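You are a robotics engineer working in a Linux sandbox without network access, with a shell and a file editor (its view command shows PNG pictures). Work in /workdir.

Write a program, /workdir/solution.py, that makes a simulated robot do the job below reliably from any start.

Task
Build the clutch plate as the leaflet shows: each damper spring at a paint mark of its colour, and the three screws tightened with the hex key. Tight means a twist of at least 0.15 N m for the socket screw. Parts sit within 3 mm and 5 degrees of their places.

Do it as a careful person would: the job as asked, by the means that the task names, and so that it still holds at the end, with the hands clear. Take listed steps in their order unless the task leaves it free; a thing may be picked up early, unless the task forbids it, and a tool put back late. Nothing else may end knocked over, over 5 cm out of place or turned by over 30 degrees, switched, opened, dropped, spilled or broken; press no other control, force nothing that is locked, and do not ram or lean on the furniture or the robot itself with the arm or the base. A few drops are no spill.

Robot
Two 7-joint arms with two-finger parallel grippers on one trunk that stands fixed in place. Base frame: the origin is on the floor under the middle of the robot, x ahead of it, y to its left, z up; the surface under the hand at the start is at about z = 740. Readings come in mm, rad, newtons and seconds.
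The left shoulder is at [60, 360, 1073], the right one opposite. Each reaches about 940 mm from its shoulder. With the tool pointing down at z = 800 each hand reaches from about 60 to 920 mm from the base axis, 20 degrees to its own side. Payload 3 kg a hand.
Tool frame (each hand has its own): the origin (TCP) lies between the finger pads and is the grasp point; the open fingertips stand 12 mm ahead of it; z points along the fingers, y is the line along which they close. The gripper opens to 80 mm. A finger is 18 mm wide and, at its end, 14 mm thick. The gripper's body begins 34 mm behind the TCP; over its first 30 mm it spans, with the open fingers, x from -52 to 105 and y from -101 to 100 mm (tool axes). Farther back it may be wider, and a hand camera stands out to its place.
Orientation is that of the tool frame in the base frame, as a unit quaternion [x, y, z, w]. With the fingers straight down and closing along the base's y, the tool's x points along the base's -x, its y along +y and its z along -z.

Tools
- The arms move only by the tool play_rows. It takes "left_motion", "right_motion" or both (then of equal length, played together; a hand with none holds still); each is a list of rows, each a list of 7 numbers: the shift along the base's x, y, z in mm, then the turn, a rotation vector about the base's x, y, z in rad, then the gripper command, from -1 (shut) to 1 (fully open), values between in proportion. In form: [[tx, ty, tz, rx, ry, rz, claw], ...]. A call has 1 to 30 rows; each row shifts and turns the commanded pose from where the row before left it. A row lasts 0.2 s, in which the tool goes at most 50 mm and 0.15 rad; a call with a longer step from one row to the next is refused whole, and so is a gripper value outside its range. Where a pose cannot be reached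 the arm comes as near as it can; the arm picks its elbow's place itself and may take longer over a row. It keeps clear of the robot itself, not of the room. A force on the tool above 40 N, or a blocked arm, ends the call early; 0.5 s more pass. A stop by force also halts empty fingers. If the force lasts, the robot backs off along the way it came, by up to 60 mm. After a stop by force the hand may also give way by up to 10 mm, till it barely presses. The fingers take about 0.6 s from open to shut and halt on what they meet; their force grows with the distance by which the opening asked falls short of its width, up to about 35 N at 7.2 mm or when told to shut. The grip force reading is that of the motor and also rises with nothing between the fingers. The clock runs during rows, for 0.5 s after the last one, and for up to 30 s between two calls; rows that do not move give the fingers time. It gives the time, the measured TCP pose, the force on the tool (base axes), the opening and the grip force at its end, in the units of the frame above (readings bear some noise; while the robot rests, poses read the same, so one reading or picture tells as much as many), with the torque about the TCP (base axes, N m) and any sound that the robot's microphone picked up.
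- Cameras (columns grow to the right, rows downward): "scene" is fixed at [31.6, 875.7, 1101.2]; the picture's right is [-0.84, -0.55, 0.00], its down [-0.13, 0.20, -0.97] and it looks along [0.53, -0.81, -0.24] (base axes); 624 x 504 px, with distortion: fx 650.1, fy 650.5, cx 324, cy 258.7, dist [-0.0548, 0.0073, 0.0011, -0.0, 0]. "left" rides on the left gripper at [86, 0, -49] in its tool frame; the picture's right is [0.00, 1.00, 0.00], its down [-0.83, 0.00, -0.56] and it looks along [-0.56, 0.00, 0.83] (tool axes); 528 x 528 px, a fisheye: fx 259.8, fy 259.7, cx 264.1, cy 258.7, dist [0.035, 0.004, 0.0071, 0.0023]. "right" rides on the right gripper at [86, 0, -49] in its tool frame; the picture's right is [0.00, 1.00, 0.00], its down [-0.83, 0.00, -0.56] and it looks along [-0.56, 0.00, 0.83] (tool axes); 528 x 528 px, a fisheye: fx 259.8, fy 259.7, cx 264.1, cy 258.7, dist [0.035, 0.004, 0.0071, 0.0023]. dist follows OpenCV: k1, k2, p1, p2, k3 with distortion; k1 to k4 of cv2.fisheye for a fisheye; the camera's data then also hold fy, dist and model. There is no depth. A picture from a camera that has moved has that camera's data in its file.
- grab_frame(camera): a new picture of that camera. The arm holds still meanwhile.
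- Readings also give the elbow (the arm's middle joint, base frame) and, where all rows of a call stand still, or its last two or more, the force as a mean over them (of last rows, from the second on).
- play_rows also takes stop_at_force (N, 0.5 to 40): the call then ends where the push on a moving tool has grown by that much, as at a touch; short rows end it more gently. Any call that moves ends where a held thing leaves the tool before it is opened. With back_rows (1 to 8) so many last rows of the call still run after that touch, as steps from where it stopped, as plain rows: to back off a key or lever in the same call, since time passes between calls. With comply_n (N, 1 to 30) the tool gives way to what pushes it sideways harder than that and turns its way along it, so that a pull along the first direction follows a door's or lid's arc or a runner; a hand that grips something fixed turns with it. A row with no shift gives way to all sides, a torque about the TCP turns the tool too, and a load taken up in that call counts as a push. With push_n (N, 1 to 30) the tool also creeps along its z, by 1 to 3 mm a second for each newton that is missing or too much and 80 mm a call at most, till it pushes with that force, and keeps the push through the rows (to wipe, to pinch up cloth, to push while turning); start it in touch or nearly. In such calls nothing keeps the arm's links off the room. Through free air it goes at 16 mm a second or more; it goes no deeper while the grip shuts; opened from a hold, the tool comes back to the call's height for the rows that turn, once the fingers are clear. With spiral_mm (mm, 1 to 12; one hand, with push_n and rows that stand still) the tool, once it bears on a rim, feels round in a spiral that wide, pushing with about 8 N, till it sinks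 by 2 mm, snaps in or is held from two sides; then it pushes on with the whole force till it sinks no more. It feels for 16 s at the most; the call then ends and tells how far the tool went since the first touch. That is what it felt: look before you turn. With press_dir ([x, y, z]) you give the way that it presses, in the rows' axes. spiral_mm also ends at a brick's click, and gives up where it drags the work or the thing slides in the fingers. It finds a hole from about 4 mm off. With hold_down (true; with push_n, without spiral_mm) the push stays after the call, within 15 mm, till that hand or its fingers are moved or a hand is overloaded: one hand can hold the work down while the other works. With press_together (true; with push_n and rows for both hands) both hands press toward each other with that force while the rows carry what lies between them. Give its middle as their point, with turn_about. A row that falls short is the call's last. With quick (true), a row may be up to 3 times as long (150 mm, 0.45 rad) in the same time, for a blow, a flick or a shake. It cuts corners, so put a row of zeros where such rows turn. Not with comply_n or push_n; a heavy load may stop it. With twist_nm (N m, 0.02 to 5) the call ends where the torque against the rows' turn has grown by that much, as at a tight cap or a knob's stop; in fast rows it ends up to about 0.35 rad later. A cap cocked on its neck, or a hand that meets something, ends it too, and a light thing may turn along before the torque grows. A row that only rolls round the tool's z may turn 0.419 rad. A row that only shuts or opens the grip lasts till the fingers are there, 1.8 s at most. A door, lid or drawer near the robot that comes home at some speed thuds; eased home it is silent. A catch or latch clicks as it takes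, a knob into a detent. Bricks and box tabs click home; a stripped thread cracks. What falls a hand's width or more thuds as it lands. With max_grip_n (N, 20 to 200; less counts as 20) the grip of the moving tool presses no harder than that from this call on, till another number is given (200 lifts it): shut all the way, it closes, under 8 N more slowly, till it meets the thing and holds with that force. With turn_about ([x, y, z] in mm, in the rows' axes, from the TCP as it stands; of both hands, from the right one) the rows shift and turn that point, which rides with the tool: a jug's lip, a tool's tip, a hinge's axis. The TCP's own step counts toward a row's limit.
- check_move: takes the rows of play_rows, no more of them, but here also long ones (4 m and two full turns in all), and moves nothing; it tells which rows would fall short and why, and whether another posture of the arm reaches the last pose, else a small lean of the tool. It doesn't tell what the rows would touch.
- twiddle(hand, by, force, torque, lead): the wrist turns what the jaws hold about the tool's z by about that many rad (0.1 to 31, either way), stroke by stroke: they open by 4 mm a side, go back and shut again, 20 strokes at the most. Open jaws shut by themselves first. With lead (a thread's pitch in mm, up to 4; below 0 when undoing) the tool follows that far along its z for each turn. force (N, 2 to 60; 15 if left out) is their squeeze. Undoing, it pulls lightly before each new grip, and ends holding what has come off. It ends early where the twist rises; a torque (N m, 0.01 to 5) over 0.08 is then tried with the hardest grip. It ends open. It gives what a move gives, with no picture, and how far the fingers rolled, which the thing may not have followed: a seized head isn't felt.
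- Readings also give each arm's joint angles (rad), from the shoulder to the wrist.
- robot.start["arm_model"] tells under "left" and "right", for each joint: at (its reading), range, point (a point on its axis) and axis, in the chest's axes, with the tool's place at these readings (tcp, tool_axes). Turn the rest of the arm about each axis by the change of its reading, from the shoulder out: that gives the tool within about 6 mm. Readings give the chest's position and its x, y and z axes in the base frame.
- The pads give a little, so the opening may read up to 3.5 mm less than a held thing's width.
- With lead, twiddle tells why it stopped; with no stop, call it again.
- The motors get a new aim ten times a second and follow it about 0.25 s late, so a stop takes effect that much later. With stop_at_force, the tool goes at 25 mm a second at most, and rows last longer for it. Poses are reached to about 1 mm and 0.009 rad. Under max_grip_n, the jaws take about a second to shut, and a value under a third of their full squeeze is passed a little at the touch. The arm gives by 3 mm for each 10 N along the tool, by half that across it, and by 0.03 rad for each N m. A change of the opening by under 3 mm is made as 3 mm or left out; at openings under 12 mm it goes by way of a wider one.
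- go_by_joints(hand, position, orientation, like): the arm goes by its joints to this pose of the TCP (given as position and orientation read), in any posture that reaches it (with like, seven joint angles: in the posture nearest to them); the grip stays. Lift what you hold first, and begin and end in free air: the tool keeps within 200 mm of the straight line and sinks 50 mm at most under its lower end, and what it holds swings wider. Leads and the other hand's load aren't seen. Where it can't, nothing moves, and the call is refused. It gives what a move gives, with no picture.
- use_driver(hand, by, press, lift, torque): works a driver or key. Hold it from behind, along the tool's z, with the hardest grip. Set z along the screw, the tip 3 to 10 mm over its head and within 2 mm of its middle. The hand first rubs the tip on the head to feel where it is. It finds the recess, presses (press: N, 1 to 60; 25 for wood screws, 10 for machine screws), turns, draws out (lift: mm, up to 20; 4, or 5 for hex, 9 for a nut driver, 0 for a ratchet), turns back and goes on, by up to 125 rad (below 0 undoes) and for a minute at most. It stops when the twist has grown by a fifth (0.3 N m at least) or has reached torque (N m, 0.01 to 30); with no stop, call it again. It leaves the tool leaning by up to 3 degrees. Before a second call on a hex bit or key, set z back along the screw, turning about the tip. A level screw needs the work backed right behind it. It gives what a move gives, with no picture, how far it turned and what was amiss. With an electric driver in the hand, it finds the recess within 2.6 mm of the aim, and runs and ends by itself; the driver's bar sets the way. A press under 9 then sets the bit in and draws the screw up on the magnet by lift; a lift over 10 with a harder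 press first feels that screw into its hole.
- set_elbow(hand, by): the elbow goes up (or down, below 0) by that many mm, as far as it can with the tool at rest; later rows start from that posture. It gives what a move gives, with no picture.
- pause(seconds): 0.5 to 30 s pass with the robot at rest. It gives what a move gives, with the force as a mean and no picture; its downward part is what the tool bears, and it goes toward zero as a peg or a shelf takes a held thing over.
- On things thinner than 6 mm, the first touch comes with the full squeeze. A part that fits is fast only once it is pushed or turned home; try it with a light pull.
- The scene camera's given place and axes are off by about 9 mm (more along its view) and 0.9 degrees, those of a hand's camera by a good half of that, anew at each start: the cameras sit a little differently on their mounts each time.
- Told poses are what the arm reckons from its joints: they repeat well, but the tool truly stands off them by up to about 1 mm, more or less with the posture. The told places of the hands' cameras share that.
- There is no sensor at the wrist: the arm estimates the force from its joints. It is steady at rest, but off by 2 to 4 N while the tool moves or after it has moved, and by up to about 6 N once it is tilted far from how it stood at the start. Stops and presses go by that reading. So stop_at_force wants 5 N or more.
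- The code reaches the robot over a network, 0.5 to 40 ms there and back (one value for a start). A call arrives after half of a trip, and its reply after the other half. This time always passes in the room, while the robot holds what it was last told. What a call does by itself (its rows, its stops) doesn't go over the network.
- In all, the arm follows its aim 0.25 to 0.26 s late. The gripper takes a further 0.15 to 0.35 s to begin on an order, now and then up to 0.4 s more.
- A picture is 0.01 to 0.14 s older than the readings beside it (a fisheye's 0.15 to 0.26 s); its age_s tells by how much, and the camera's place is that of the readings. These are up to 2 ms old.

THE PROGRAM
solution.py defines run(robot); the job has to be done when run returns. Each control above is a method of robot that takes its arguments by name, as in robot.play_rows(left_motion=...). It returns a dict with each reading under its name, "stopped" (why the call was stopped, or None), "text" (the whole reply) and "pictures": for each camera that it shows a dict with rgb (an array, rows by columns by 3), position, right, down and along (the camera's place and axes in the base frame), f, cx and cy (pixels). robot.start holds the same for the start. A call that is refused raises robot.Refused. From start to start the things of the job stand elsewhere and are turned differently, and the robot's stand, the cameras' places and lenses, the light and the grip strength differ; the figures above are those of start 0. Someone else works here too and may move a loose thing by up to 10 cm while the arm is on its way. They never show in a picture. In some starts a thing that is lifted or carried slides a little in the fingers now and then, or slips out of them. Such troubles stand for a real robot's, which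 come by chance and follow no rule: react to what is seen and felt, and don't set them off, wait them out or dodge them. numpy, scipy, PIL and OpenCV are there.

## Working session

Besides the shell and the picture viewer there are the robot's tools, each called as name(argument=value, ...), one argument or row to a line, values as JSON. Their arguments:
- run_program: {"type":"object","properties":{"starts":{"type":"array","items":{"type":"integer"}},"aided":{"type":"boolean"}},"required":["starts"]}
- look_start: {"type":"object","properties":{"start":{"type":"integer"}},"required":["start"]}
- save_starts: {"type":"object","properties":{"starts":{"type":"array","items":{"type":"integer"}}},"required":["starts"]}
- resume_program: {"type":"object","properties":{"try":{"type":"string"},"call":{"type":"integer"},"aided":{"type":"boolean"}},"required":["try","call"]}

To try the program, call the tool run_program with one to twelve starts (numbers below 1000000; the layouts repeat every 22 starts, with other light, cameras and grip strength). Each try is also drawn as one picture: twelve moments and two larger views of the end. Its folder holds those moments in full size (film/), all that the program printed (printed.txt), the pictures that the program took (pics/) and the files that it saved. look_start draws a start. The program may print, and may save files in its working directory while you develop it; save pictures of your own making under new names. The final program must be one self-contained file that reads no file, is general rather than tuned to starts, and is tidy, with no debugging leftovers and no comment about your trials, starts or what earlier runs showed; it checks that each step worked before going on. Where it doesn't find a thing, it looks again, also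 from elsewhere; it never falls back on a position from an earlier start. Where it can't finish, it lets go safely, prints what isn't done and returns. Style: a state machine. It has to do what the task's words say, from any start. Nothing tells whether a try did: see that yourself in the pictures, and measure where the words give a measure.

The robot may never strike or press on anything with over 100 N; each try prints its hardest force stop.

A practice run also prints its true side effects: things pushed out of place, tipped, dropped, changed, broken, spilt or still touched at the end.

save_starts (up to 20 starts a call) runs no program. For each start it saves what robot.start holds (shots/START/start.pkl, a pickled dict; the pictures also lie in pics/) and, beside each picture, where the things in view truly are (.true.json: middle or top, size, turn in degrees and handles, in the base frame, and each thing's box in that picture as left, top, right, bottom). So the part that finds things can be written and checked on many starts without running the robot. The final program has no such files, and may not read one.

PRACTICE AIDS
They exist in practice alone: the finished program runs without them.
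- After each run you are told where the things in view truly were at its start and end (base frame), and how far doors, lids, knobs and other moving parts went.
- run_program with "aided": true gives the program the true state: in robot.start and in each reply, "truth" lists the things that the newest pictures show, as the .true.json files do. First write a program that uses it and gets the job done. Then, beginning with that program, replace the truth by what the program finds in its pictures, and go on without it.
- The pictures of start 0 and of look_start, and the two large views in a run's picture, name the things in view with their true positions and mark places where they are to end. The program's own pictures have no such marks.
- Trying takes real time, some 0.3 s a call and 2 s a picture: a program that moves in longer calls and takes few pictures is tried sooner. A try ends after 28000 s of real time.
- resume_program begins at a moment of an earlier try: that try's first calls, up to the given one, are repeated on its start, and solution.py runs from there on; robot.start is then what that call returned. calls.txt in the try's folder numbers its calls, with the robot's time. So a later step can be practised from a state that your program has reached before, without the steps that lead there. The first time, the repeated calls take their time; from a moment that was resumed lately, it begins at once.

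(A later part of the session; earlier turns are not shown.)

run_program(
  starts=[154,155,156,157,160,162,163,165,167,168,170,174],
  aided=true,
)

```text
start 154: the program ran to its end; ended at 1492 s after 1082 calls; force stops 1, the hardest at 40 N; side effects: none; picture: runs/024_start154/film.png
truly, at the start (base frame, mm): splined hub middle [607.0, 332.0, 768.0], turned -90.0 degrees; damper cover middle [611.0, -266.0, 759.0], turned -179.0 degrees; friction washer middle [473.0, -120.0, 761.0], turned -90.0 degrees; friction washer middle [473.0, -270.0, 761.0], turned -90.0 degrees; blue preload ring middle [473.0, -195.0, 761.0], turned -90.0 degrees; red damper spring middle [560.0, 445.0, 762.0], turned -109.0 degrees; yellow damper spring middle [421.0, 405.0, 762.0], turned -90.0 degrees; red damper spring middle [472.0, 310.0, 762.0], turned -180.0 degrees; yellow damper spring middle [421.0, 337.0, 762.0], turned -90.0 degrees; red damper spring middle [483.0, 269.0, 762.0], turned -90.0 degrees; yellow damper spring middle [421.0, 269.0, 762.0], turned -90.0 degrees; socket screw middle [359.0, -36.0, 750.0], turned 148.0 degrees; socket screw middle [405.0, -158.0, 763.0], turned -90.0 degrees; socket screw middle [357.0, -198.0, 750.0], turned -165.0 degrees; long hex key middle [403.0, -280.0, 810.0], turned -90.0 degrees; lined clutch disc middle [547.0, 70.0, 788.0], turned -90.0 degrees
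truly, at the end (base frame, mm): splined hub middle [547.0, 71.0, 797.0], turned 150.0 degrees; damper cover middle [547.0, 71.0, 799.0], turned 150.0 degrees; blue preload ring middle [547.0, 70.0, 791.0], turned -2.0 degrees; red damper spring middle [547.0, 18.0, 784.0], turned -180.0 degrees; yellow damper spring middle [592.0, 44.0, 784.0], turned 59.0 degrees; red damper spring middle [593.0, 96.0, 784.0], turned -60.0 degrees; yellow damper spring middle [548.0, 122.0, 784.0], turned 180.0 degrees; red damper spring middle [502.0, 97.0, 784.0], turned 60.0 degrees; yellow damper spring middle [502.0, 44.0, 784.0], turned 121.0 degrees; socket screw middle [477.0, 70.0, 793.0], turned 167.0 degrees; socket screw middle [582.0, 9.0, 793.0], turned 82.0 degrees; socket screw middle [582.0, 131.0, 793.0], turned 24.0 degrees
t=1492 real=5305 ['170:the left arm did not get to its place', '194:the jaws did not close rightly on the red spring', '255:the left arm did not get to its place', '573:the fingers met something on their way to the scre']

start 155: the program ran to its end; ended at 1437 s after 1029 calls; force stops 1, the hardest at 40 N; side effects: none; picture: runs/024_start155/film.png
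truly, at the start (base frame, mm): splined hub middle [515.0, 295.0, 768.0], turned 149.0 degrees; damper cover middle [507.0, -338.0, 759.0], turned -90.0 degrees; friction washer middle [373.0, -270.0, 761.0], turned -90.0 degrees; friction washer middle [373.0, -420.0, 761.0], turned -90.0 degrees; blue preload ring middle [373.0, -345.0, 761.0], turned -90.0 degrees; red damper spring middle [364.0, 219.0, 762.0], turned -13.0 degrees; yellow damper spring middle [313.0, 293.0, 762.0], turned 134.0 degrees; red damper spring middle [383.0, 187.0, 762.0], turned -90.0 degrees; yellow damper spring middle [321.0, 187.0, 762.0], turned -90.0 degrees; red damper spring middle [500.0, 150.0, 762.0], turned -157.0 degrees; yellow damper spring middle [321.0, 119.0, 762.0], turned -90.0 degrees; socket screw middle [305.0, -260.0, 763.0], turned -90.0 degrees; socket screw middle [252.0, -313.0, 746.0], turned -57.0 degrees; socket screw middle [305.0, -356.0, 763.0], turned -90.0 degrees; lined clutch disc middle [447.0, -80.0, 788.0], turned -90.0 degrees; clutch job board middle [435.0, -80.0, 761.0], turned -90.0 degrees
truly, at the end (base frame, mm): splined hub middle [447.0, -80.0, 797.0], turned 30.0 degrees; damper cover middle [447.0, -80.0, 799.0], turned -90.0 degrees; red damper spring middle [493.0, -54.0, 784.0], turned -61.0 degrees; yellow damper spring middle [448.0, -28.0, 784.0], turned -180.0 degrees; red damper spring middle [402.0, -54.0, 784.0], turned 60.0 degrees; yellow damper spring middle [402.0, -106.0, 784.0], turned 120.0 degrees; red damper spring middle [447.0, -132.0, 784.0], turned 180.0 degrees; yellow damper spring middle [492.0, -106.0, 784.0], turned -120.0 degrees; socket screw middle [482.0, -19.0, 793.0], turned -119.0 degrees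; socket screw middle [377.0, -80.0, 793.0], turned -5.0 degrees; socket screw middle [482.0, -140.0, 793.0], turned -124.0 degrees
t=1437 real=5522 ['579:the left arm did not get to its place', '582:the left arm did not get to its place', '602:the left arm did not get to its place']

start 156: the program ran to its end; ended at 1354 s after 962 calls; force stops 0; side effects: none; picture: runs/024_start156/film.png
truly, at the start (base frame, mm): splined hub middle [794.0, 338.0, 768.0], turned -76.0 degrees; damper cover middle [807.0, -288.0, 759.0], turned -90.0 degrees; friction washer middle [673.0, -220.0, 761.0], turned -90.0 degrees; friction washer middle [673.0, -370.0, 761.0], turned -90.0 degrees; blue preload ring middle [673.0, -295.0, 761.0], turned -90.0 degrees; red damper spring middle [662.0, 347.0, 762.0], turned 120.0 degrees; yellow damper spring middle [661.0, 285.0, 762.0], turned -72.0 degrees; red damper spring middle [683.0, 237.0, 762.0], turned -90.0 degrees; yellow damper spring middle [588.0, 220.0, 762.0], turned 111.0 degrees; red damper spring middle [683.0, 169.0, 762.0], turned -90.0 degrees; yellow damper spring middle [621.0, 169.0, 762.0], turned -90.0 degrees; socket screw middle [605.0, -210.0, 763.0], turned -90.0 degrees; socket screw middle [605.0, -258.0, 763.0], turned -90.0 degrees; socket screw middle [552.0, -286.0, 746.0], turned -124.0 degrees; long hex key middle [603.0, -380.0, 810.0], turned -90.0 degrees; lined clutch disc middle [747.0, -30.0, 788.0], turned -90.0 degrees
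truly, at the end (base frame, mm): splined hub middle [747.0, -30.0, 797.0], turned 150.0 degrees; damper cover middle [748.0, -29.0, 799.0], turned 150.0 degrees; red damper spring middle [792.0, -3.0, 784.0], turned -60.0 degrees; yellow damper spring middle [747.0, 22.0, 784.0], turned -180.0 degrees; red damper spring middle [747.0, -81.0, 784.0], turned -1.0 degrees; yellow damper spring middle [793.0, -55.0, 784.0], turned -120.0 degrees; red damper spring middle [702.0, -3.0, 784.0], turned 61.0 degrees; yellow damper spring middle [702.0, -55.0, 784.0], turned 120.0 degrees; socket screw middle [677.0, -30.0, 793.0], turned 56.0 degrees; socket screw middle [782.0, -90.0, 793.0], turned -107.0 degrees; socket screw middle [782.0, 31.0, 793.0], turned 29.0 degrees
t=1354 real=4986 []

start 157: the program ran to its end; ended at 772 s after 609 calls; force stops 0; side effects: none; picture: runs/024_start157/film.png
truly, at the start (base frame, mm): splined hub middle [604.0, 408.0, 768.0], turned -142.0 degrees; damper cover middle [557.0, -188.0, 759.0], turned -90.0 degrees; friction washer middle [423.0, -120.0, 761.0], turned -90.0 degrees; friction washer middle [423.0, -270.0, 761.0], turned -90.0 degrees; blue preload ring middle [423.0, -195.0, 761.0], turned -90.0 degrees; red damper spring middle [412.0, 440.0, 762.0], turned -12.0 degrees; yellow damper spring middle [312.0, 511.0, 750.0], turned 34.0 degrees; red damper spring middle [433.0, 337.0, 762.0], turned -90.0 degrees; yellow damper spring middle [371.0, 337.0, 762.0], turned -90.0 degrees; red damper spring middle [433.0, 269.0, 762.0], turned -90.0 degrees; yellow damper spring middle [371.0, 269.0, 762.0], turned -90.0 degrees; socket screw middle [355.0, -110.0, 763.0], turned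 -90.0 degrees; socket screw middle [311.0, -134.0, 750.0], turned 176.0 degrees; socket screw middle [317.0, -195.0, 747.0], turned -84.0 degrees; long hex key middle [353.0, -280.0, 810.0], turned -90.0 degrees; lined clutch disc middle [497.0, 70.0, 788.0], turned -90.0 degrees
truly, at the end (base frame, mm): splined hub middle [497.0, 70.0, 797.0], turned 150.0 degrees; damper cover middle [557.0, -188.0, 759.0], turned -90.0 degrees; friction washer middle [423.0, -270.0, 761.0], turned -90.0 degrees; blue preload ring middle [423.0, -195.0, 761.0], turned -90.0 degrees; red damper spring middle [543.0, 96.0, 784.0], turned -60.0 degrees; yellow damper spring middle [312.0, 511.0, 750.0], turned 34.0 degrees; red damper spring middle [452.0, 96.0, 784.0], turned -120.0 degrees; yellow damper spring middle [542.0, 44.0, 784.0], turned -120.0 degrees; red damper spring middle [497.0, 18.0, 784.0], turned 0.0 degrees; yellow damper spring middle [452.0, 45.0, 784.0], turned -60.0 degrees; socket screw middle [355.0, -110.0, 763.0], turned -90.0 degrees; socket screw middle [311.0, -134.0, 750.0], turned 176.0 degrees; socket screw middle [317.0, -195.0, 747.0], turned -84.0 degrees
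Not in place: yellow spring, friction washer, preload ring, cover, screw, screw, screw, hex key. Screws put in but not tightened: 0
t=772 real=1712 ['281:no yellow spring is within reach', '319:no yellow spring is within reach', '353:no yellow spring is within reach', '390:no yellow spring is within reach', '428:no yellow spring is within reach', '462:no yellow spring is within reach']

start 160: the program ran to its end; ended at 1274 s after 932 calls; force stops 0; side effects: none; picture: runs/024_start160/film.png
truly, at the start (base frame, mm): splined hub middle [757.0, 182.0, 768.0], turned -90.0 degrees; damper cover middle [783.0, -423.0, 759.0], turned 99.0 degrees; friction washer middle [623.0, -270.0, 761.0], turned -90.0 degrees; friction washer middle [623.0, -420.0, 761.0], turned -90.0 degrees; blue preload ring middle [623.0, -345.0, 761.0], turned -90.0 degrees; red damper spring middle [708.0, 404.0, 750.0], turned -1.0 degrees; yellow damper spring middle [590.0, 294.0, 762.0], turned -129.0 degrees; red damper spring middle [633.0, 187.0, 762.0], turned -90.0 degrees; yellow damper spring middle [571.0, 187.0, 762.0], turned -90.0 degrees; red damper spring middle [633.0, 119.0, 762.0], turned -90.0 degrees; yellow damper spring middle [571.0, 119.0, 762.0], turned -90.0 degrees; socket screw middle [526.0, -259.0, 758.0], turned -15.0 degrees; socket screw middle [555.0, -308.0, 763.0], turned -90.0 degrees; socket screw middle [555.0, -356.0, 763.0], turned -90.0 degrees; long hex key middle [553.0, -430.0, 810.0], turned -90.0 degrees; lined clutch disc middle [697.0, -80.0, 788.0], turned -90.0 degrees
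truly, at the end (base frame, mm): splined hub middle [697.0, -80.0, 797.0], turned 150.0 degrees; damper cover middle [698.0, -79.0, 799.0], turned 30.0 degrees; friction washer middle [697.0, -80.0, 788.0], turned 140.0 degrees; blue preload ring middle [697.0, -80.0, 791.0], turned 69.0 degrees; red damper spring middle [652.0, -53.0, 784.0], turned 60.0 degrees; yellow damper spring middle [652.0, -106.0, 784.0], turned 120.0 degrees; red damper spring middle [697.0, -132.0, 784.0], turned 0.0 degrees; yellow damper spring middle [742.0, -106.0, 784.0], turned 60.0 degrees; red damper spring middle [743.0, -54.0, 784.0], turned 120.0 degrees; yellow damper spring middle [697.0, -28.0, 784.0], turned 0.0 degrees; socket screw middle [732.0, -19.0, 793.0], turned 123.0 degrees; socket screw middle [627.0, -80.0, 793.0], turned -113.0 degrees; socket screw middle [732.0, -141.0, 793.0], turned -6.0 degrees
t=1274 real=5127 ['110:the left arm did not get to its place']

start 162: the program ran to its end; ended at 1338 s after 1004 calls; force stops 0; side effects: none; picture: runs/024_start162/film.png
truly, at the start (base frame, mm): splined hub middle [557.0, 282.0, 768.0], turned -90.0 degrees; damper cover middle [582.0, -335.0, 759.0], turned 75.0 degrees; friction washer middle [423.0, -170.0, 761.0], turned -90.0 degrees; friction washer middle [423.0, -320.0, 761.0], turned -90.0 degrees; blue preload ring middle [423.0, -245.0, 761.0], turned -90.0 degrees; red damper spring middle [502.0, 412.0, 762.0], turned -171.0 degrees; yellow damper spring middle [372.0, 400.0, 762.0], turned -121.0 degrees; red damper spring middle [401.0, 337.0, 762.0], turned 29.0 degrees; yellow damper spring middle [333.0, 335.0, 762.0], turned -105.0 degrees; red damper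 spring middle [431.0, 248.0, 762.0], turned 96.0 degrees; yellow damper spring middle [328.0, 266.0, 762.0], turned -97.0 degrees; socket screw middle [320.0, -79.0, 750.0], turned -117.0 degrees; socket screw middle [355.0, -208.0, 763.0], turned -90.0 degrees; socket screw middle [355.0, -256.0, 763.0], turned -90.0 degrees; long hex key middle [353.0, -330.0, 810.0], turned -90.0 degrees; lined clutch disc middle [497.0, 20.0, 788.0], turned -90.0 degrees
truly, at the end (base frame, mm): splined hub middle [497.0, 20.0, 797.0], turned 150.0 degrees; damper cover middle [497.0, 20.0, 799.0], turned 30.0 degrees; friction washer middle [497.0, 20.0, 788.0], turned 154.0 degrees; blue preload ring middle [498.0, 20.0, 791.0], turned 70.0 degrees; red damper spring middle [497.0, -32.0, 784.0], turned -180.0 degrees; yellow damper spring middle [542.0, -6.0, 784.0], turned -120.0 degrees; red damper spring middle [452.0, 46.0, 784.0], turned 60.0 degrees; yellow damper spring middle [497.0, 73.0, 784.0], turned 180.0 degrees; red damper spring middle [542.0, 46.0, 784.0], turned -60.0 degrees; yellow damper spring middle [452.0, -6.0, 784.0], turned -60.0 degrees; socket screw middle [532.0, -41.0, 793.0], turned -151.0 degrees; socket screw middle [532.0, 81.0, 793.0], turned -49.0 degrees; socket screw middle [427.0, 20.0, 793.0], turned 150.0 degrees
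t=1338 real=4882 ['141:the left arm did not get to its place', '340:the right arm was stopped on its way', '404:the right arm did not get to its place', '636:the right arm was stopped on its way']

start 163: the program ran to its end; ended at 1435 s after 991 calls; force stops 1, the hardest at 40 N; side effects: none; picture: runs/024_start163/film.png
truly, at the start (base frame, mm): splined hub middle [577.0, 271.0, 768.0], turned -170.0 degrees; damper cover middle [584.0, -434.0, 759.0], turned -91.0 degrees; friction washer middle [423.0, -270.0, 761.0], turned -90.0 degrees; friction washer middle [423.0, -420.0, 761.0], turned -90.0 degrees; blue preload ring middle [423.0, -345.0, 761.0], turned -90.0 degrees; red damper spring middle [433.0, 255.0, 762.0], turned -90.0 degrees; yellow damper spring middle [401.0, 307.0, 762.0], turned 156.0 degrees; red damper spring middle [433.0, 187.0, 762.0], turned -90.0 degrees; yellow damper spring middle [344.0, 200.0, 762.0], turned -129.0 degrees; red damper spring middle [496.0, 120.0, 762.0], turned 80.0 degrees; yellow damper spring middle [371.0, 119.0, 762.0], turned -90.0 degrees; socket screw middle [302.0, -282.0, 746.0], turned -148.0 degrees; socket screw middle [355.0, -308.0, 763.0], turned -90.0 degrees; socket screw middle [298.0, -336.0, 746.0], turned 23.0 degrees; lined clutch disc middle [497.0, -80.0, 788.0], turned -90.0 degrees; clutch job board middle [485.0, -80.0, 761.0], turned -90.0 degrees
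truly, at the end (base frame, mm): splined hub middle [497.0, -80.0, 797.0], turned 30.0 degrees; damper cover middle [497.0, -80.0, 799.0], turned 30.0 degrees; red damper spring middle [452.0, -54.0, 784.0], turned 59.0 degrees; yellow damper spring middle [542.0, -106.0, 784.0], turned -121.0 degrees; red damper spring middle [498.0, -132.0, 784.0], turned 0.0 degrees; yellow damper spring middle [497.0, -29.0, 784.0], turned 180.0 degrees; red damper spring middle [542.0, -54.0, 784.0], turned 120.0 degrees; yellow damper spring middle [452.0, -107.0, 784.0], turned 120.0 degrees; socket screw middle [532.0, -141.0, 793.0], turned -98.0 degrees; socket screw middle [532.0, -20.0, 793.0], turned -106.0 degrees; socket screw middle [427.0, -80.0, 793.0], turned -45.0 degrees
t=1434 real=5169 ['640:the left arm did not get to its place', '643:the left arm did not get to its place', '667:the left arm did not get to its place']

start 165: the program ran to its end; ended at 1299 s after 925 calls; force stops 0; side effects: none; picture: runs/024_start165/film.png
truly, at the start (base frame, mm): splined hub middle [703.0, 352.0, 768.0], turned -150.0 degrees; damper cover middle [688.0, -323.0, 759.0], turned 2.0 degrees; friction washer middle [523.0, -170.0, 761.0], turned -90.0 degrees; friction washer middle [523.0, -320.0, 761.0], turned -90.0 degrees; blue preload ring middle [523.0, -245.0, 761.0], turned -90.0 degrees; red damper spring middle [533.0, 355.0, 762.0], turned -90.0 degrees; yellow damper spring middle [468.0, 397.0, 762.0], turned -91.0 degrees; red damper spring middle [533.0, 287.0, 762.0], turned -90.0 degrees; yellow damper spring middle [454.0, 312.0, 762.0], turned 159.0 degrees; red damper spring middle [533.0, 219.0, 762.0], turned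 -90.0 degrees; yellow damper spring middle [471.0, 219.0, 762.0], turned -90.0 degrees; socket screw middle [417.0, -187.0, 746.0], turned -41.0 degrees; socket screw middle [467.0, -221.0, 758.0], turned 111.0 degrees; socket screw middle [455.0, -256.0, 763.0], turned -90.0 degrees; long hex key middle [453.0, -330.0, 810.0], turned -90.0 degrees; lined clutch disc middle [597.0, 20.0, 788.0], turned -90.0 degrees
truly, at the end (base frame, mm): splined hub middle [597.0, 20.0, 797.0], turned 150.0 degrees; damper cover middle [596.0, 21.0, 799.0], turned 150.0 degrees; friction washer middle [597.0, 21.0, 788.0], turned 151.0 degrees; blue preload ring middle [597.0, 21.0, 791.0], turned -60.0 degrees; red damper spring middle [552.0, 47.0, 784.0], turned 60.0 degrees; yellow damper spring middle [597.0, 72.0, 784.0], turned 0.0 degrees; red damper spring middle [596.0, -32.0, 784.0], turned 0.0 degrees; yellow damper spring middle [642.0, -6.0, 784.0], turned -120.0 degrees; red damper spring middle [642.0, 46.0, 784.0], turned 120.0 degrees; yellow damper spring middle [551.0, -6.0, 784.0], turned 120.0 degrees; socket screw middle [632.0, -41.0, 793.0], turned 54.0 degrees; socket screw middle [632.0, 81.0, 793.0], turned 17.0 degrees; socket screw middle [527.0, 20.0, 793.0], turned -148.0 degrees
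t=1299 real=4889 ['358:the cover is not where it was seen']

start 167: the program ran to its end; ended at 1525 s after 1125 calls; force stops 1, the hardest at 40 N; side effects: none; picture: runs/024_start167/film.png
truly, at the start (base frame, mm): splined hub middle [507.0, 182.0, 768.0], turned -90.0 degrees; damper cover middle [507.0, -338.0, 759.0], turned -90.0 degrees; friction washer middle [373.0, -270.0, 761.0], turned -90.0 degrees; friction washer middle [373.0, -420.0, 761.0], turned -90.0 degrees; blue preload ring middle [373.0, -345.0, 761.0], turned -90.0 degrees; red damper spring middle [497.0, 297.0, 762.0], turned -162.0 degrees; yellow damper spring middle [335.0, 299.0, 762.0], turned -153.0 degrees; red damper spring middle [393.0, 231.0, 762.0], turned -16.0 degrees; yellow damper spring middle [321.0, 187.0, 762.0], turned -90.0 degrees; red damper spring middle [383.0, 119.0, 762.0], turned -90.0 degrees; yellow damper spring middle [321.0, 119.0, 762.0], turned -90.0 degrees; socket screw middle [266.0, -245.0, 747.0], turned 81.0 degrees; socket screw middle [264.0, -322.0, 746.0], turned -173.0 degrees; socket screw middle [305.0, -356.0, 763.0], turned -90.0 degrees; long hex key middle [303.0, -430.0, 810.0], turned -90.0 degrees; clutch plate leaflet middle [751.0, 3.0, 873.0], turned -83.0 degrees
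truly, at the end (base frame, mm): splined hub middle [448.0, -80.0, 797.0], turned -90.0 degrees; damper cover middle [447.0, -80.0, 799.0], turned -89.0 degrees; red damper spring middle [493.0, -54.0, 784.0], turned 121.0 degrees; yellow damper spring middle [447.0, -28.0, 784.0], turned -180.0 degrees; red damper spring middle [402.0, -54.0, 784.0], turned 60.0 degrees; yellow damper spring middle [403.0, -106.0, 784.0], turned 120.0 degrees; red damper spring middle [448.0, -132.0, 784.0], turned 180.0 degrees; yellow damper spring middle [493.0, -106.0, 784.0], turned -120.0 degrees; socket screw middle [482.0, -141.0, 794.0], turned 57.0 degrees; socket screw middle [482.0, -19.0, 794.0], turned -122.0 degrees
Not in place: screw, hex key. Screws put in but not tightened: 2
t=1525 real=4320 ['295:the right arm was stopped on its way', '390:the right arm was stopped on its way', '439:the jaws did not close rightly on the screw', '581:the left arm did not get to its place', '584:the left arm did not get to its place', '714:the left arm did not get to its place']

start 168: the program ran to its end; ended at 1247 s after 901 calls; force stops 0; side effects: none; picture: runs/024_start168/film.png
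truly, at the start (base frame, mm): splined hub middle [607.0, 232.0, 768.0], turned -90.0 degrees; damper cover middle [621.0, -354.0, 759.0], turned -167.0 degrees; friction washer middle [473.0, -220.0, 761.0], turned -90.0 degrees; friction washer middle [473.0, -370.0, 761.0], turned -90.0 degrees; blue preload ring middle [473.0, -295.0, 761.0], turned -90.0 degrees; red damper spring middle [466.0, 354.0, 762.0], turned 154.0 degrees; yellow damper spring middle [412.0, 366.0, 762.0], turned 22.0 degrees; red damper spring middle [444.0, 264.0, 762.0], turned 173.0 degrees; yellow damper spring middle [385.0, 215.0, 762.0], turned 172.0 degrees; red damper spring middle [483.0, 169.0, 762.0], turned -90.0 degrees; yellow damper spring middle [421.0, 169.0, 762.0], turned -90.0 degrees; socket screw middle [405.0, -210.0, 763.0], turned -90.0 degrees; socket screw middle [405.0, -258.0, 763.0], turned -90.0 degrees; socket screw middle [368.0, -321.0, 750.0], turned -162.0 degrees; long hex key middle [403.0, -380.0, 810.0], turned -90.0 degrees; lined clutch disc middle [547.0, -30.0, 788.0], turned -90.0 degrees
truly, at the end (base frame, mm): splined hub middle [547.0, -30.0, 797.0], turned -90.0 degrees; damper cover middle [547.0, -30.0, 799.0], turned 150.0 degrees; red damper spring middle [547.0, -82.0, 784.0], turned 180.0 degrees; yellow damper spring middle [547.0, 22.0, 784.0], turned 0.0 degrees; red damper spring middle [502.0, -4.0, 784.0], turned -120.0 degrees; yellow damper spring middle [592.0, -56.0, 784.0], turned -119.0 degrees; red damper spring middle [592.0, -4.0, 784.0], turned 120.0 degrees; yellow damper spring middle [503.0, -56.0, 784.0], turned 120.0 degrees; socket screw middle [582.0, 31.0, 793.0], turned 37.0 degrees; socket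 screw middle [582.0, -91.0, 793.0], turned 20.0 degrees; socket screw middle [477.0, -30.0, 793.0], turned 177.0 degrees
t=1247 real=4706 []

start 170: the program ran to its end; ended at 1305 s after 932 calls; force stops 0; side effects: none; picture: runs/024_start170/film.png
truly, at the start (base frame, mm): splined hub middle [662.0, 334.0, 768.0], turned -82.0 degrees; damper cover middle [607.0, -238.0, 759.0], turned -90.0 degrees; friction washer middle [473.0, -170.0, 761.0], turned -90.0 degrees; friction washer middle [473.0, -320.0, 761.0], turned -90.0 degrees; blue preload ring middle [473.0, -245.0, 761.0], turned -90.0 degrees; red damper spring middle [440.0, 338.0, 762.0], turned -131.0 degrees; yellow damper spring middle [354.0, 371.0, 750.0], turned 139.0 degrees; red damper spring middle [542.0, 314.0, 762.0], turned 106.0 degrees; yellow damper spring middle [380.0, 268.0, 762.0], turned -5.0 degrees; red damper spring middle [483.0, 219.0, 762.0], turned -90.0 degrees; yellow damper spring middle [421.0, 219.0, 762.0], turned -90.0 degrees; socket screw middle [405.0, -160.0, 763.0], turned -90.0 degrees; socket screw middle [353.0, -186.0, 746.0], turned 152.0 degrees; socket screw middle [366.0, -246.0, 746.0], turned 180.0 degrees; clutch plate leaflet middle [814.0, -92.0, 873.0], turned -91.0 degrees; lined clutch disc middle [547.0, 20.0, 788.0], turned -90.0 degrees
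truly, at the end (base frame, mm): splined hub middle [547.0, 20.0, 797.0], turned -90.0 degrees; damper cover middle [547.0, 20.0, 799.0], turned 30.0 degrees; red damper spring middle [502.0, 46.0, 784.0], turned -120.0 degrees; yellow damper spring middle [547.0, 71.0, 784.0], turned 0.0 degrees; red damper spring middle [547.0, -32.0, 784.0], turned 0.0 degrees; yellow damper spring middle [502.0, -6.0, 784.0], turned -60.0 degrees; red damper spring middle [592.0, 45.0, 784.0], turned 120.0 degrees; yellow damper spring middle [592.0, -7.0, 784.0], turned -120.0 degrees; socket screw middle [582.0, -41.0, 793.0], turned -101.0 degrees; socket screw middle [582.0, 80.0, 793.0], turned 91.0 degrees; socket screw middle [477.0, 20.0, 793.0], turned -99.0 degrees
t=1305 real=4944 []

start 174: the program ran to its end; ended at 1136 s after 839 calls; force stops 0; side effects: none; picture: runs/024_start174/film.png
truly, at the start (base frame, mm): splined hub middle [607.0, 232.0, 768.0], turned -90.0 degrees; damper cover middle [607.0, -288.0, 759.0], turned -90.0 degrees; friction washer middle [473.0, -220.0, 761.0], turned -90.0 degrees; friction washer middle [473.0, -370.0, 761.0], turned -90.0 degrees; blue preload ring middle [473.0, -295.0, 761.0], turned -90.0 degrees; red damper spring middle [504.0, 338.0, 762.0], turned 37.0 degrees; yellow damper spring middle [345.0, 444.0, 750.0], turned -135.0 degrees; red damper spring middle [483.0, 237.0, 762.0], turned -90.0 degrees; yellow damper spring middle [378.0, 221.0, 762.0], turned -12.0 degrees; red damper spring middle [483.0, 169.0, 762.0], turned -90.0 degrees; yellow damper spring middle [421.0, 169.0, 762.0], turned -90.0 degrees; socket screw middle [361.0, -152.0, 750.0], turned 179.0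 degrees; socket screw middle [405.0, -258.0, 763.0], turned -90.0 degrees; socket screw middle [405.0, -306.0, 763.0], turned -90.0 degrees; long hex key middle [403.0, -380.0, 810.0], turned -90.0 degrees; lined clutch disc middle [547.0, -30.0, 788.0], turned -90.0 degrees
truly, at the end (base frame, mm): splined hub middle [547.0, -30.0, 797.0], turned 150.0 degrees; damper cover middle [547.0, -31.0, 799.0], turned -90.0 degrees; friction washer middle [547.0, -30.0, 788.0], turned -70.0 degrees; blue preload ring middle [547.0, -30.0, 791.0], turned -110.0 degrees; red damper spring middle [547.0, -82.0, 784.0], turned 0.0 degrees; yellow damper spring middle [547.0, 22.0, 784.0], turned -180.0 degrees; red damper spring middle [592.0, -4.0, 784.0], turned -60.0 degrees; yellow damper spring middle [592.0, -56.0, 784.0], turned 60.0 degrees; red damper spring middle [502.0, -4.0, 784.0], turned -120.0 degrees; yellow damper spring middle [502.0, -56.0, 784.0], turned 120.0 degrees; socket screw middle [477.0, -30.0, 793.0], turned 78.0 degrees; socket screw middle [582.0, 30.0, 793.0], turned 69.0 degrees; socket screw middle [582.0, -91.0, 793.0], turned -154.0 degrees
t=1136 real=4504 []
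```

```bash
cd /workdir && ls && ls -d */ | head -50 && wc -l src/*.py && ls runs 2>/dev/null | tail -30
```

```text
dev
pics
runs
shots
solution.py
src
start0
v
dev/
pics/
runs/
shots/
src/
start0/
v/
  120 src/a_head.py
  199 src/b_vision.py
  197 src/c_shapes.py
  111 src/d_parts.py
  125 src/e_room.py
  279 src/f_arm.py
  623 src/h_job.py
 1654 total
022_start112
022_start113
022_start114
022_start116
022_start118
022_start119
022_start121
022_start123
022_start124
022_start126
023_start132
023_start133
023_start134
023_start135
023_start138
023_start140
023_start141
023_start146
024_start154
024_start155
024_start156
024_start157
024_start160
024_start162
024_start163
024_start165
024_start167
024_start168
024_start170
024_start174
```

```bash
cd /workdir && cat src/a_head.py src/b_vision.py
```

```text
"""Builds the clutch plate: washer, hub, springs, washer, preload ring, cover and three screws.

Lengths are in mm and angles in rad. A pose is a 4 x 4 matrix in the base frame. Places on the
assembly board are given from the middle of the clutch disc's top face."""

from collections import namedtuple
from contextlib import suppress
from functools import lru_cache
from itertools import takewhile

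import cv2
import numpy as np
from numpy.lib.stride_tricks import sliding_window_view
from scipy import ndimage
from scipy.optimize import least_squares
from scipy.spatial.transform import Rotation

X, Y, Z = np.eye(3)


class Trouble(Exception):
    """A step did not work."""


class Missed(Trouble):
    """A thing was not seen or cannot be reached; nothing has been touched."""


# ---------------------------------------------------------------- geometry

def frame(position=(0, 0, 0), turn=(0, 0, 0)):
    """Pose from a position and a rotation vector."""
    pose = np.eye(4)
    pose[:3, :3] = cv2.Rodrigues(np.array(turn, float))[0]
    pose[:3, 3] = position
    return pose


def inverse(pose):
    return np.linalg.inv(pose)


def carry(pose, points):
    return np.asarray(points) @ pose[:3, :3].T + pose[:3, 3]


def place_of(pose):
    return pose[..., :3, 3]


def rotation_of(pose):
    return Rotation.from_matrix(pose[:3, :3]).as_rotvec()


def shifted(pose, shift):
    return frame(shift) @ pose


def raised(pose, level):
    return shifted(pose, max(0, level - pose[2, 3]) * Z)


def spun(pose, angle, point):
    """The pose turned about the upright through a point."""
    return frame(point, angle * Z) @ frame(-point) @ pose


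def attitude(yaw, rise):
    """Pose whose x axis has this heading and rises by this angle."""
    return frame(turn=yaw * Z) @ frame(turn=-rise * Y)


def slant_of(tool):
    """How far the fingers are from pointing straight down."""
    return np.arccos(np.clip(-tool[..., 2, 2], -1, 1))


def hand_pose(position, yaw=0.0, pitch=0.0, roll=0.0):
    """Tool pose with the fingers down; at yaw 0 the camera is on the robot's side."""
    return frame(position, yaw * Z) @ frame(turn=pitch * Y) @ frame(turn=roll * X) @ frame(turn=np.pi * Y)


def dot(a, b):
    return (a * b).sum(-1)


def length(vector):
    return np.linalg.norm(vector, axis=-1)


def unit(vector):
    return vector / (length(vector)[..., None] + 1e-12)


def heading(angle):
    angle = np.asarray(angle, float)
    return np.stack([np.cos(angle), np.sin(angle), 0 * angle], -1)


def bearing(vector):
    return np.arctan2(vector[1], vector[0])


def wrapped(angle, period=2 * np.pi):
    return (angle + period / 2) % period - period / 2


def round_the_clock(count):
    return np.arange(count) * 2 * np.pi / count


def apart(a, b):
    """Level distance between two poses."""
    return length((place_of(a) - place_of(b))[..., :2])


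def turn_between(a, b):
    return np.arccos(np.clip(((a * b)[..., :3, :3].sum((-1, -2)) - 1) / 2, -1, 1))


# ---------------------------------------------------------------- pictures

class View:
    """A hand camera's fisheye picture with the pose of the camera."""

    def __init__(self, picture, pose, gain=1.0):
        self.lens = picture
        self.rgb = picture['rgb'].astype(np.float32) * np.float32(gain)
        self.pose = pose

    @property
    def eye(self):
        return place_of(self.pose)

    def project(self, points):
        lens, k = self.lens, self.lens['dist']
        x, y, z = np.moveaxis((points - self.eye) @ self.pose[:3, :3], -1, 0)
        across = np.hypot(x, y) + 1e-9
        angle = np.arctan2(across, z)
        scale = angle * np.polyval([*k[::-1], 1], angle ** 2) / across
        return np.stack([lens['cx'] + lens['f'] * scale * x, lens['cy'] + lens['fy'] * scale * y], -1)

    def colours(self, pixels):
        return cv2.remap(self.rgb, pixels.astype(np.float32), None, cv2.INTER_LINEAR)

    def colours_at(self, points):
        return self.colours(self.project(points[None]))[0]

    def flat(self, centre, half, step):
        """The picture as it falls on a level square: grid points and their colours."""
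        ticks = np.arange(-int(half / step), int(half / step) + 1) * step
        grid = np.array(centre) + ticks[:, None, None] * X + ticks[None, :, None] * Y
        return grid, self.colours(self.project(grid))


def told_pose(picture):
    axes = np.c_[picture['right'], picture['down'], picture['along']]
    return frame(picture['position'], Rotation.from_matrix(axes).as_rotvec())


def hue(colours, tint):
    """How much of the tint a colour has, whatever its brightness."""
    return np.log(colours + 8) @ np.float32(tint)


def rate(strips, blur=1.6):
    return ndimage.gaussian_filter1d(strips, blur, axis=1, order=1, mode='nearest')


def find_edges(view, points, normals, sharpness, reach):
    """Near each outline point, the pixel with the sharpest edge across the outline."""
    pixels = view.project(points)
    ways = unit(view.project(points + 0.1 * normals) - pixels)
    steps = np.arange(-reach - 2, reach + 2.1, 0.5)
    along = np.array([-1, 0, 1])[:, None, None] * (ways @ [[0, 1], [-1, 0]])
    strips = np.mean([view.colours((pixels + side)[:, None] + steps[:, None] * ways[:, None]) for side in along], 0)
    slope = sharpness(strips)
    peak = (slope / (1 + (steps / (1.5 * reach)) ** 2))[:, 2:-2].argmax(1) + 2
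    before, top, after = (slope[np.arange(len(peak)), peak + i] for i in (-1, 0, 1))
    fraction = np.clip(0.5 * (after - before) / np.maximum(2 * top - before - after, 1e-9), -1, 1)
    inside = (np.minimum(pixels, np.array(view.rgb.shape[1::-1]) - pixels) > reach + 3).all(1)
    weights = np.clip(top / 0.015, 0, 1) * inside * (top >= np.maximum(before, after))
    return pixels + (steps[peak] + 0.5 * fraction)[:, None] * ways, ways, weights


def robust_fit(misfit, count, scale):
    """Least squares that gives little weight to outliers."""
    return least_squares(misfit, np.zeros(count), loss='cauchy', f_scale=scale, max_nfev=8).x


def moved(pose, change):
    """The pose shifted (mm) and turned (hundredths of a radian) about its own axes."""
    return pose @ frame(change[:3], change[3:6] / 100)


def fit(views, shape, pose, play, reaches=(6, 3, 2)):
    """Fit a shape's outline to the pictures. Returns the pose and the share of the outline that lies on edges.

    play: how far each of the six freedoms may go, or a row of six for each way in which the shape can move."""
    play = np.array(play, float)
    spread = play.T if play.ndim > 1 else np.diag(play)[:, play > 0]
    start, change = pose, np.zeros(spread.shape[1])
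    for reach in reaches:
        pose = moved(start, spread @ change)
        found = []
        for view in views:
            points, normals = shape.outline(carry(inverse(pose), view.eye))
            edges = find_edges(view, carry(pose, points), normals @ pose[:3, :3].T, shape.sharpness, reach)
            found.append((view, points, *edges))

        def gaps(extra):
            trial = moved(start, spread @ (change + extra))
            return np.concatenate([dot(view.project(carry(trial, points)) - edges, ways)
                                   for view, points, edges, ways, _ in found])

        weights = np.concatenate([item[-1] for item in found])
        change = change + robust_fit(lambda extra: np.r_[weights * gaps(extra), 0.3 * (change + extra)],
                                     len(change), reach / 5)
    return moved(start, spread @ change), np.mean((weights > 0.3) & (np.abs(gaps(0 * change)) < 1.2))


def spot(view, shape, centre, half, step=2.0):
    """Search a level square round centre for a shape. Returns (score, pose) pairs, best first."""
    cells = int(length(shape.rims[:, :2]).max() / step) + 2
    grid, colours = view.flat(centre, half + cells * step, step)
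    tone = hue(colours, shape.tint)
    slopes = np.dstack([ndimage.gaussian_filter(tone, 1.2, order=order) for order in ((1, 0), (0, 1))])
    slopes /= length(slopes)[..., None] + shape.contrast
    yaws = np.arange(0, 2 * np.pi / shape.folds, 2.2 / cells) if shape.folds else [0]
    scores = []
    for yaw in yaws:
        rims = turned(shape.rims, yaw)
        template = np.zeros((2 * cells + 1, 2 * cells + 1, 2), np.float32)
        np.add.at(template, tuple((rims[:, :2].T / step).round().astype(int) + cells), -rims[:, 3:5] / len(rims))
        scores.append(cv2.matchTemplate(slopes, template, cv2.TM_CCORR))
    best, scores = np.max(scores, 0), np.array(scores)
    peaks = np.argwhere((best == ndimage.maximum_filter(best, int(1.3 * cells))) & (best > shape.least))
    found = [(best[i, j], frame(grid[i + cells, j + cells], yaws[scores[:, i, j].argmax()] * Z)) for i, j in peaks]
    return sorted(found, key=lambda item: -item[0])


def dark_spots(view, centre, half):
    """Search a level square round centre for dark things of a screw's size, like spot."""
    grid, colours = view.flat(centre, half + 24, 1.5)
    tone = hue(colours, BRIGHT)
    ground = ndimage.percentile_filter(tone, 25, footprint=cv2.circle(np.zeros((25, 25)), (12, 12), 11, 1))
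    scores = ndimage.gaussian_filter(np.clip((ground - tone) / 0.25, 0, 1), 3)[16:-16, 16:-16]
    peaks = np.argwhere((scores == ndimage.maximum_filter(scores, 13)) & (scores > 0.55))
    found = [(scores[i, j], frame(grid[i + 16, j + 16]) @ UPRIGHT) for i, j in peaks]
    return sorted(found, key=lambda item: -item[0])


def edge_maps(view, centre, axes, cells, step):
    """How clearly a dark thing's edge shows round centre, for each of 16 ways that the edge may face."""
    ticks = np.arange(-cells, cells + 1) * step
    colours = view.colours(view.project(centre + np.dstack(np.meshgrid(ticks, ticks, indexing='ij')) @ axes.T))
    tone = colours @ BRIGHT / (ndimage.gaussian_filter(colours.mean(2), 6) + 10)
    tone -= ndimage.gaussian_filter(tone, 2.2 / step)
    slopes = np.array([ndimage.gaussian_filter(tone, 0.8, order=order) / step for order in ((1, 0), (0, 1))])
    across = np.tensordot(heading(round_the_clock(16))[:, :2], slopes, 1)
    return either_way(across / (np.hypot(across, 1.5 * np.roll(across, 4, 0)) + 0.06)) - 0.15


def either_way(slope):
    """An edge counts most if the thing is the darker side."""
    return np.maximum(slope, -0.6 * slope)


def sweep(views, shape, centre, levels, step=0.6):
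    """The best pose of a small dark part near centre, of all in which it rests on one of the levels."""
    ticks, margin = np.arange(-9, 9.1, 0.8), int(18 / step)
    feet = np.stack(np.meshgrid(ticks, ticks, levels - centre[2]), -1).reshape(-1, 3)
    cells, sights = margin + int(13 / step), []
    for view in views:
        eye = view.eye - centre
        axes = attitude(bearing(eye), np.arcsin(unit(eye)[2]))[:3, 1:3]
        windows = sliding_window_view(edge_maps(view, centre, axes, cells, step), (2 * margin + 1,) * 2, (1, 2))
        sights.append((eye, axes, windows))
    found = []
    for index, rise in enumerate(np.arcsin(np.linspace(-1, 1, 260))):
        turn = attitude(2.4 * index, rise)
        places, scores = feet - carry(turn, shape.hull)[:, 2].min() * Z, 0
        for eye, axes, windows in sights:
            points, normals = (item @ turn[:3, :3].T @ axes for item in shape.outline(eye @ turn[:3, :3]))
            facing = (bearing(normals.T) * 8 / np.pi).round().astype(int) % 16
            sums = windows[(facing, *(points.T / step).round().astype(int) + cells - margin)].sum(0)
            shifts = places @ axes / step / (1 - places @ eye / dot(eye, eye))[:, None]
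            scores = scores + sums[tuple(np.clip(shifts.T.round().astype(int) + margin, 0, 2 * margin))]
        found.append((scores.max(), frame(centre + places[scores.argmax()]) @ turn))
    return max(found, key=lambda item: item[0])[1]


def calibrate(views, tools, mount, disc):
    """Find the camera's true place on the hand, and the disc, from views of the paint marks."""
    marks = MARK_RADIUS * heading(SIXTHS)
    sightings = []
    for view in views:
        rough = spot(view, WINDOWS, place_of(disc), 40)
        start = frame(place_of(rough[0][1]), rotation_of(disc)) if rough else disc
        pose, share = fit([view], MARKS, start, [10, 10, 10, 4, 4, 6], (8, 5, 3, 2))
        if share < 0.45:
            raise Trouble('the paint marks are not in sight')
        sightings.append(view.project(carry(pose, marks)))

    def guess(change):
        return moved(mount, change[:6]), moved(disc, np.r_[change[6:8], 0, 0, 0, change[8]])

    def misfit(change):
        camera, plate = guess(change)
        for view, tool in zip(views, tools):
            view.pose = tool @ camera
        return np.ravel([view.project(carry(plate, marks)) - seen for view, seen in zip(views, sightings)])

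    change = least_squares(lambda change: np.r_[misfit(change), 0.02 * change], np.zeros(9)).x
    if misfit(change).std() > 0.9:
        raise Trouble('the views of the disc do not agree')
    return guess(change)
```

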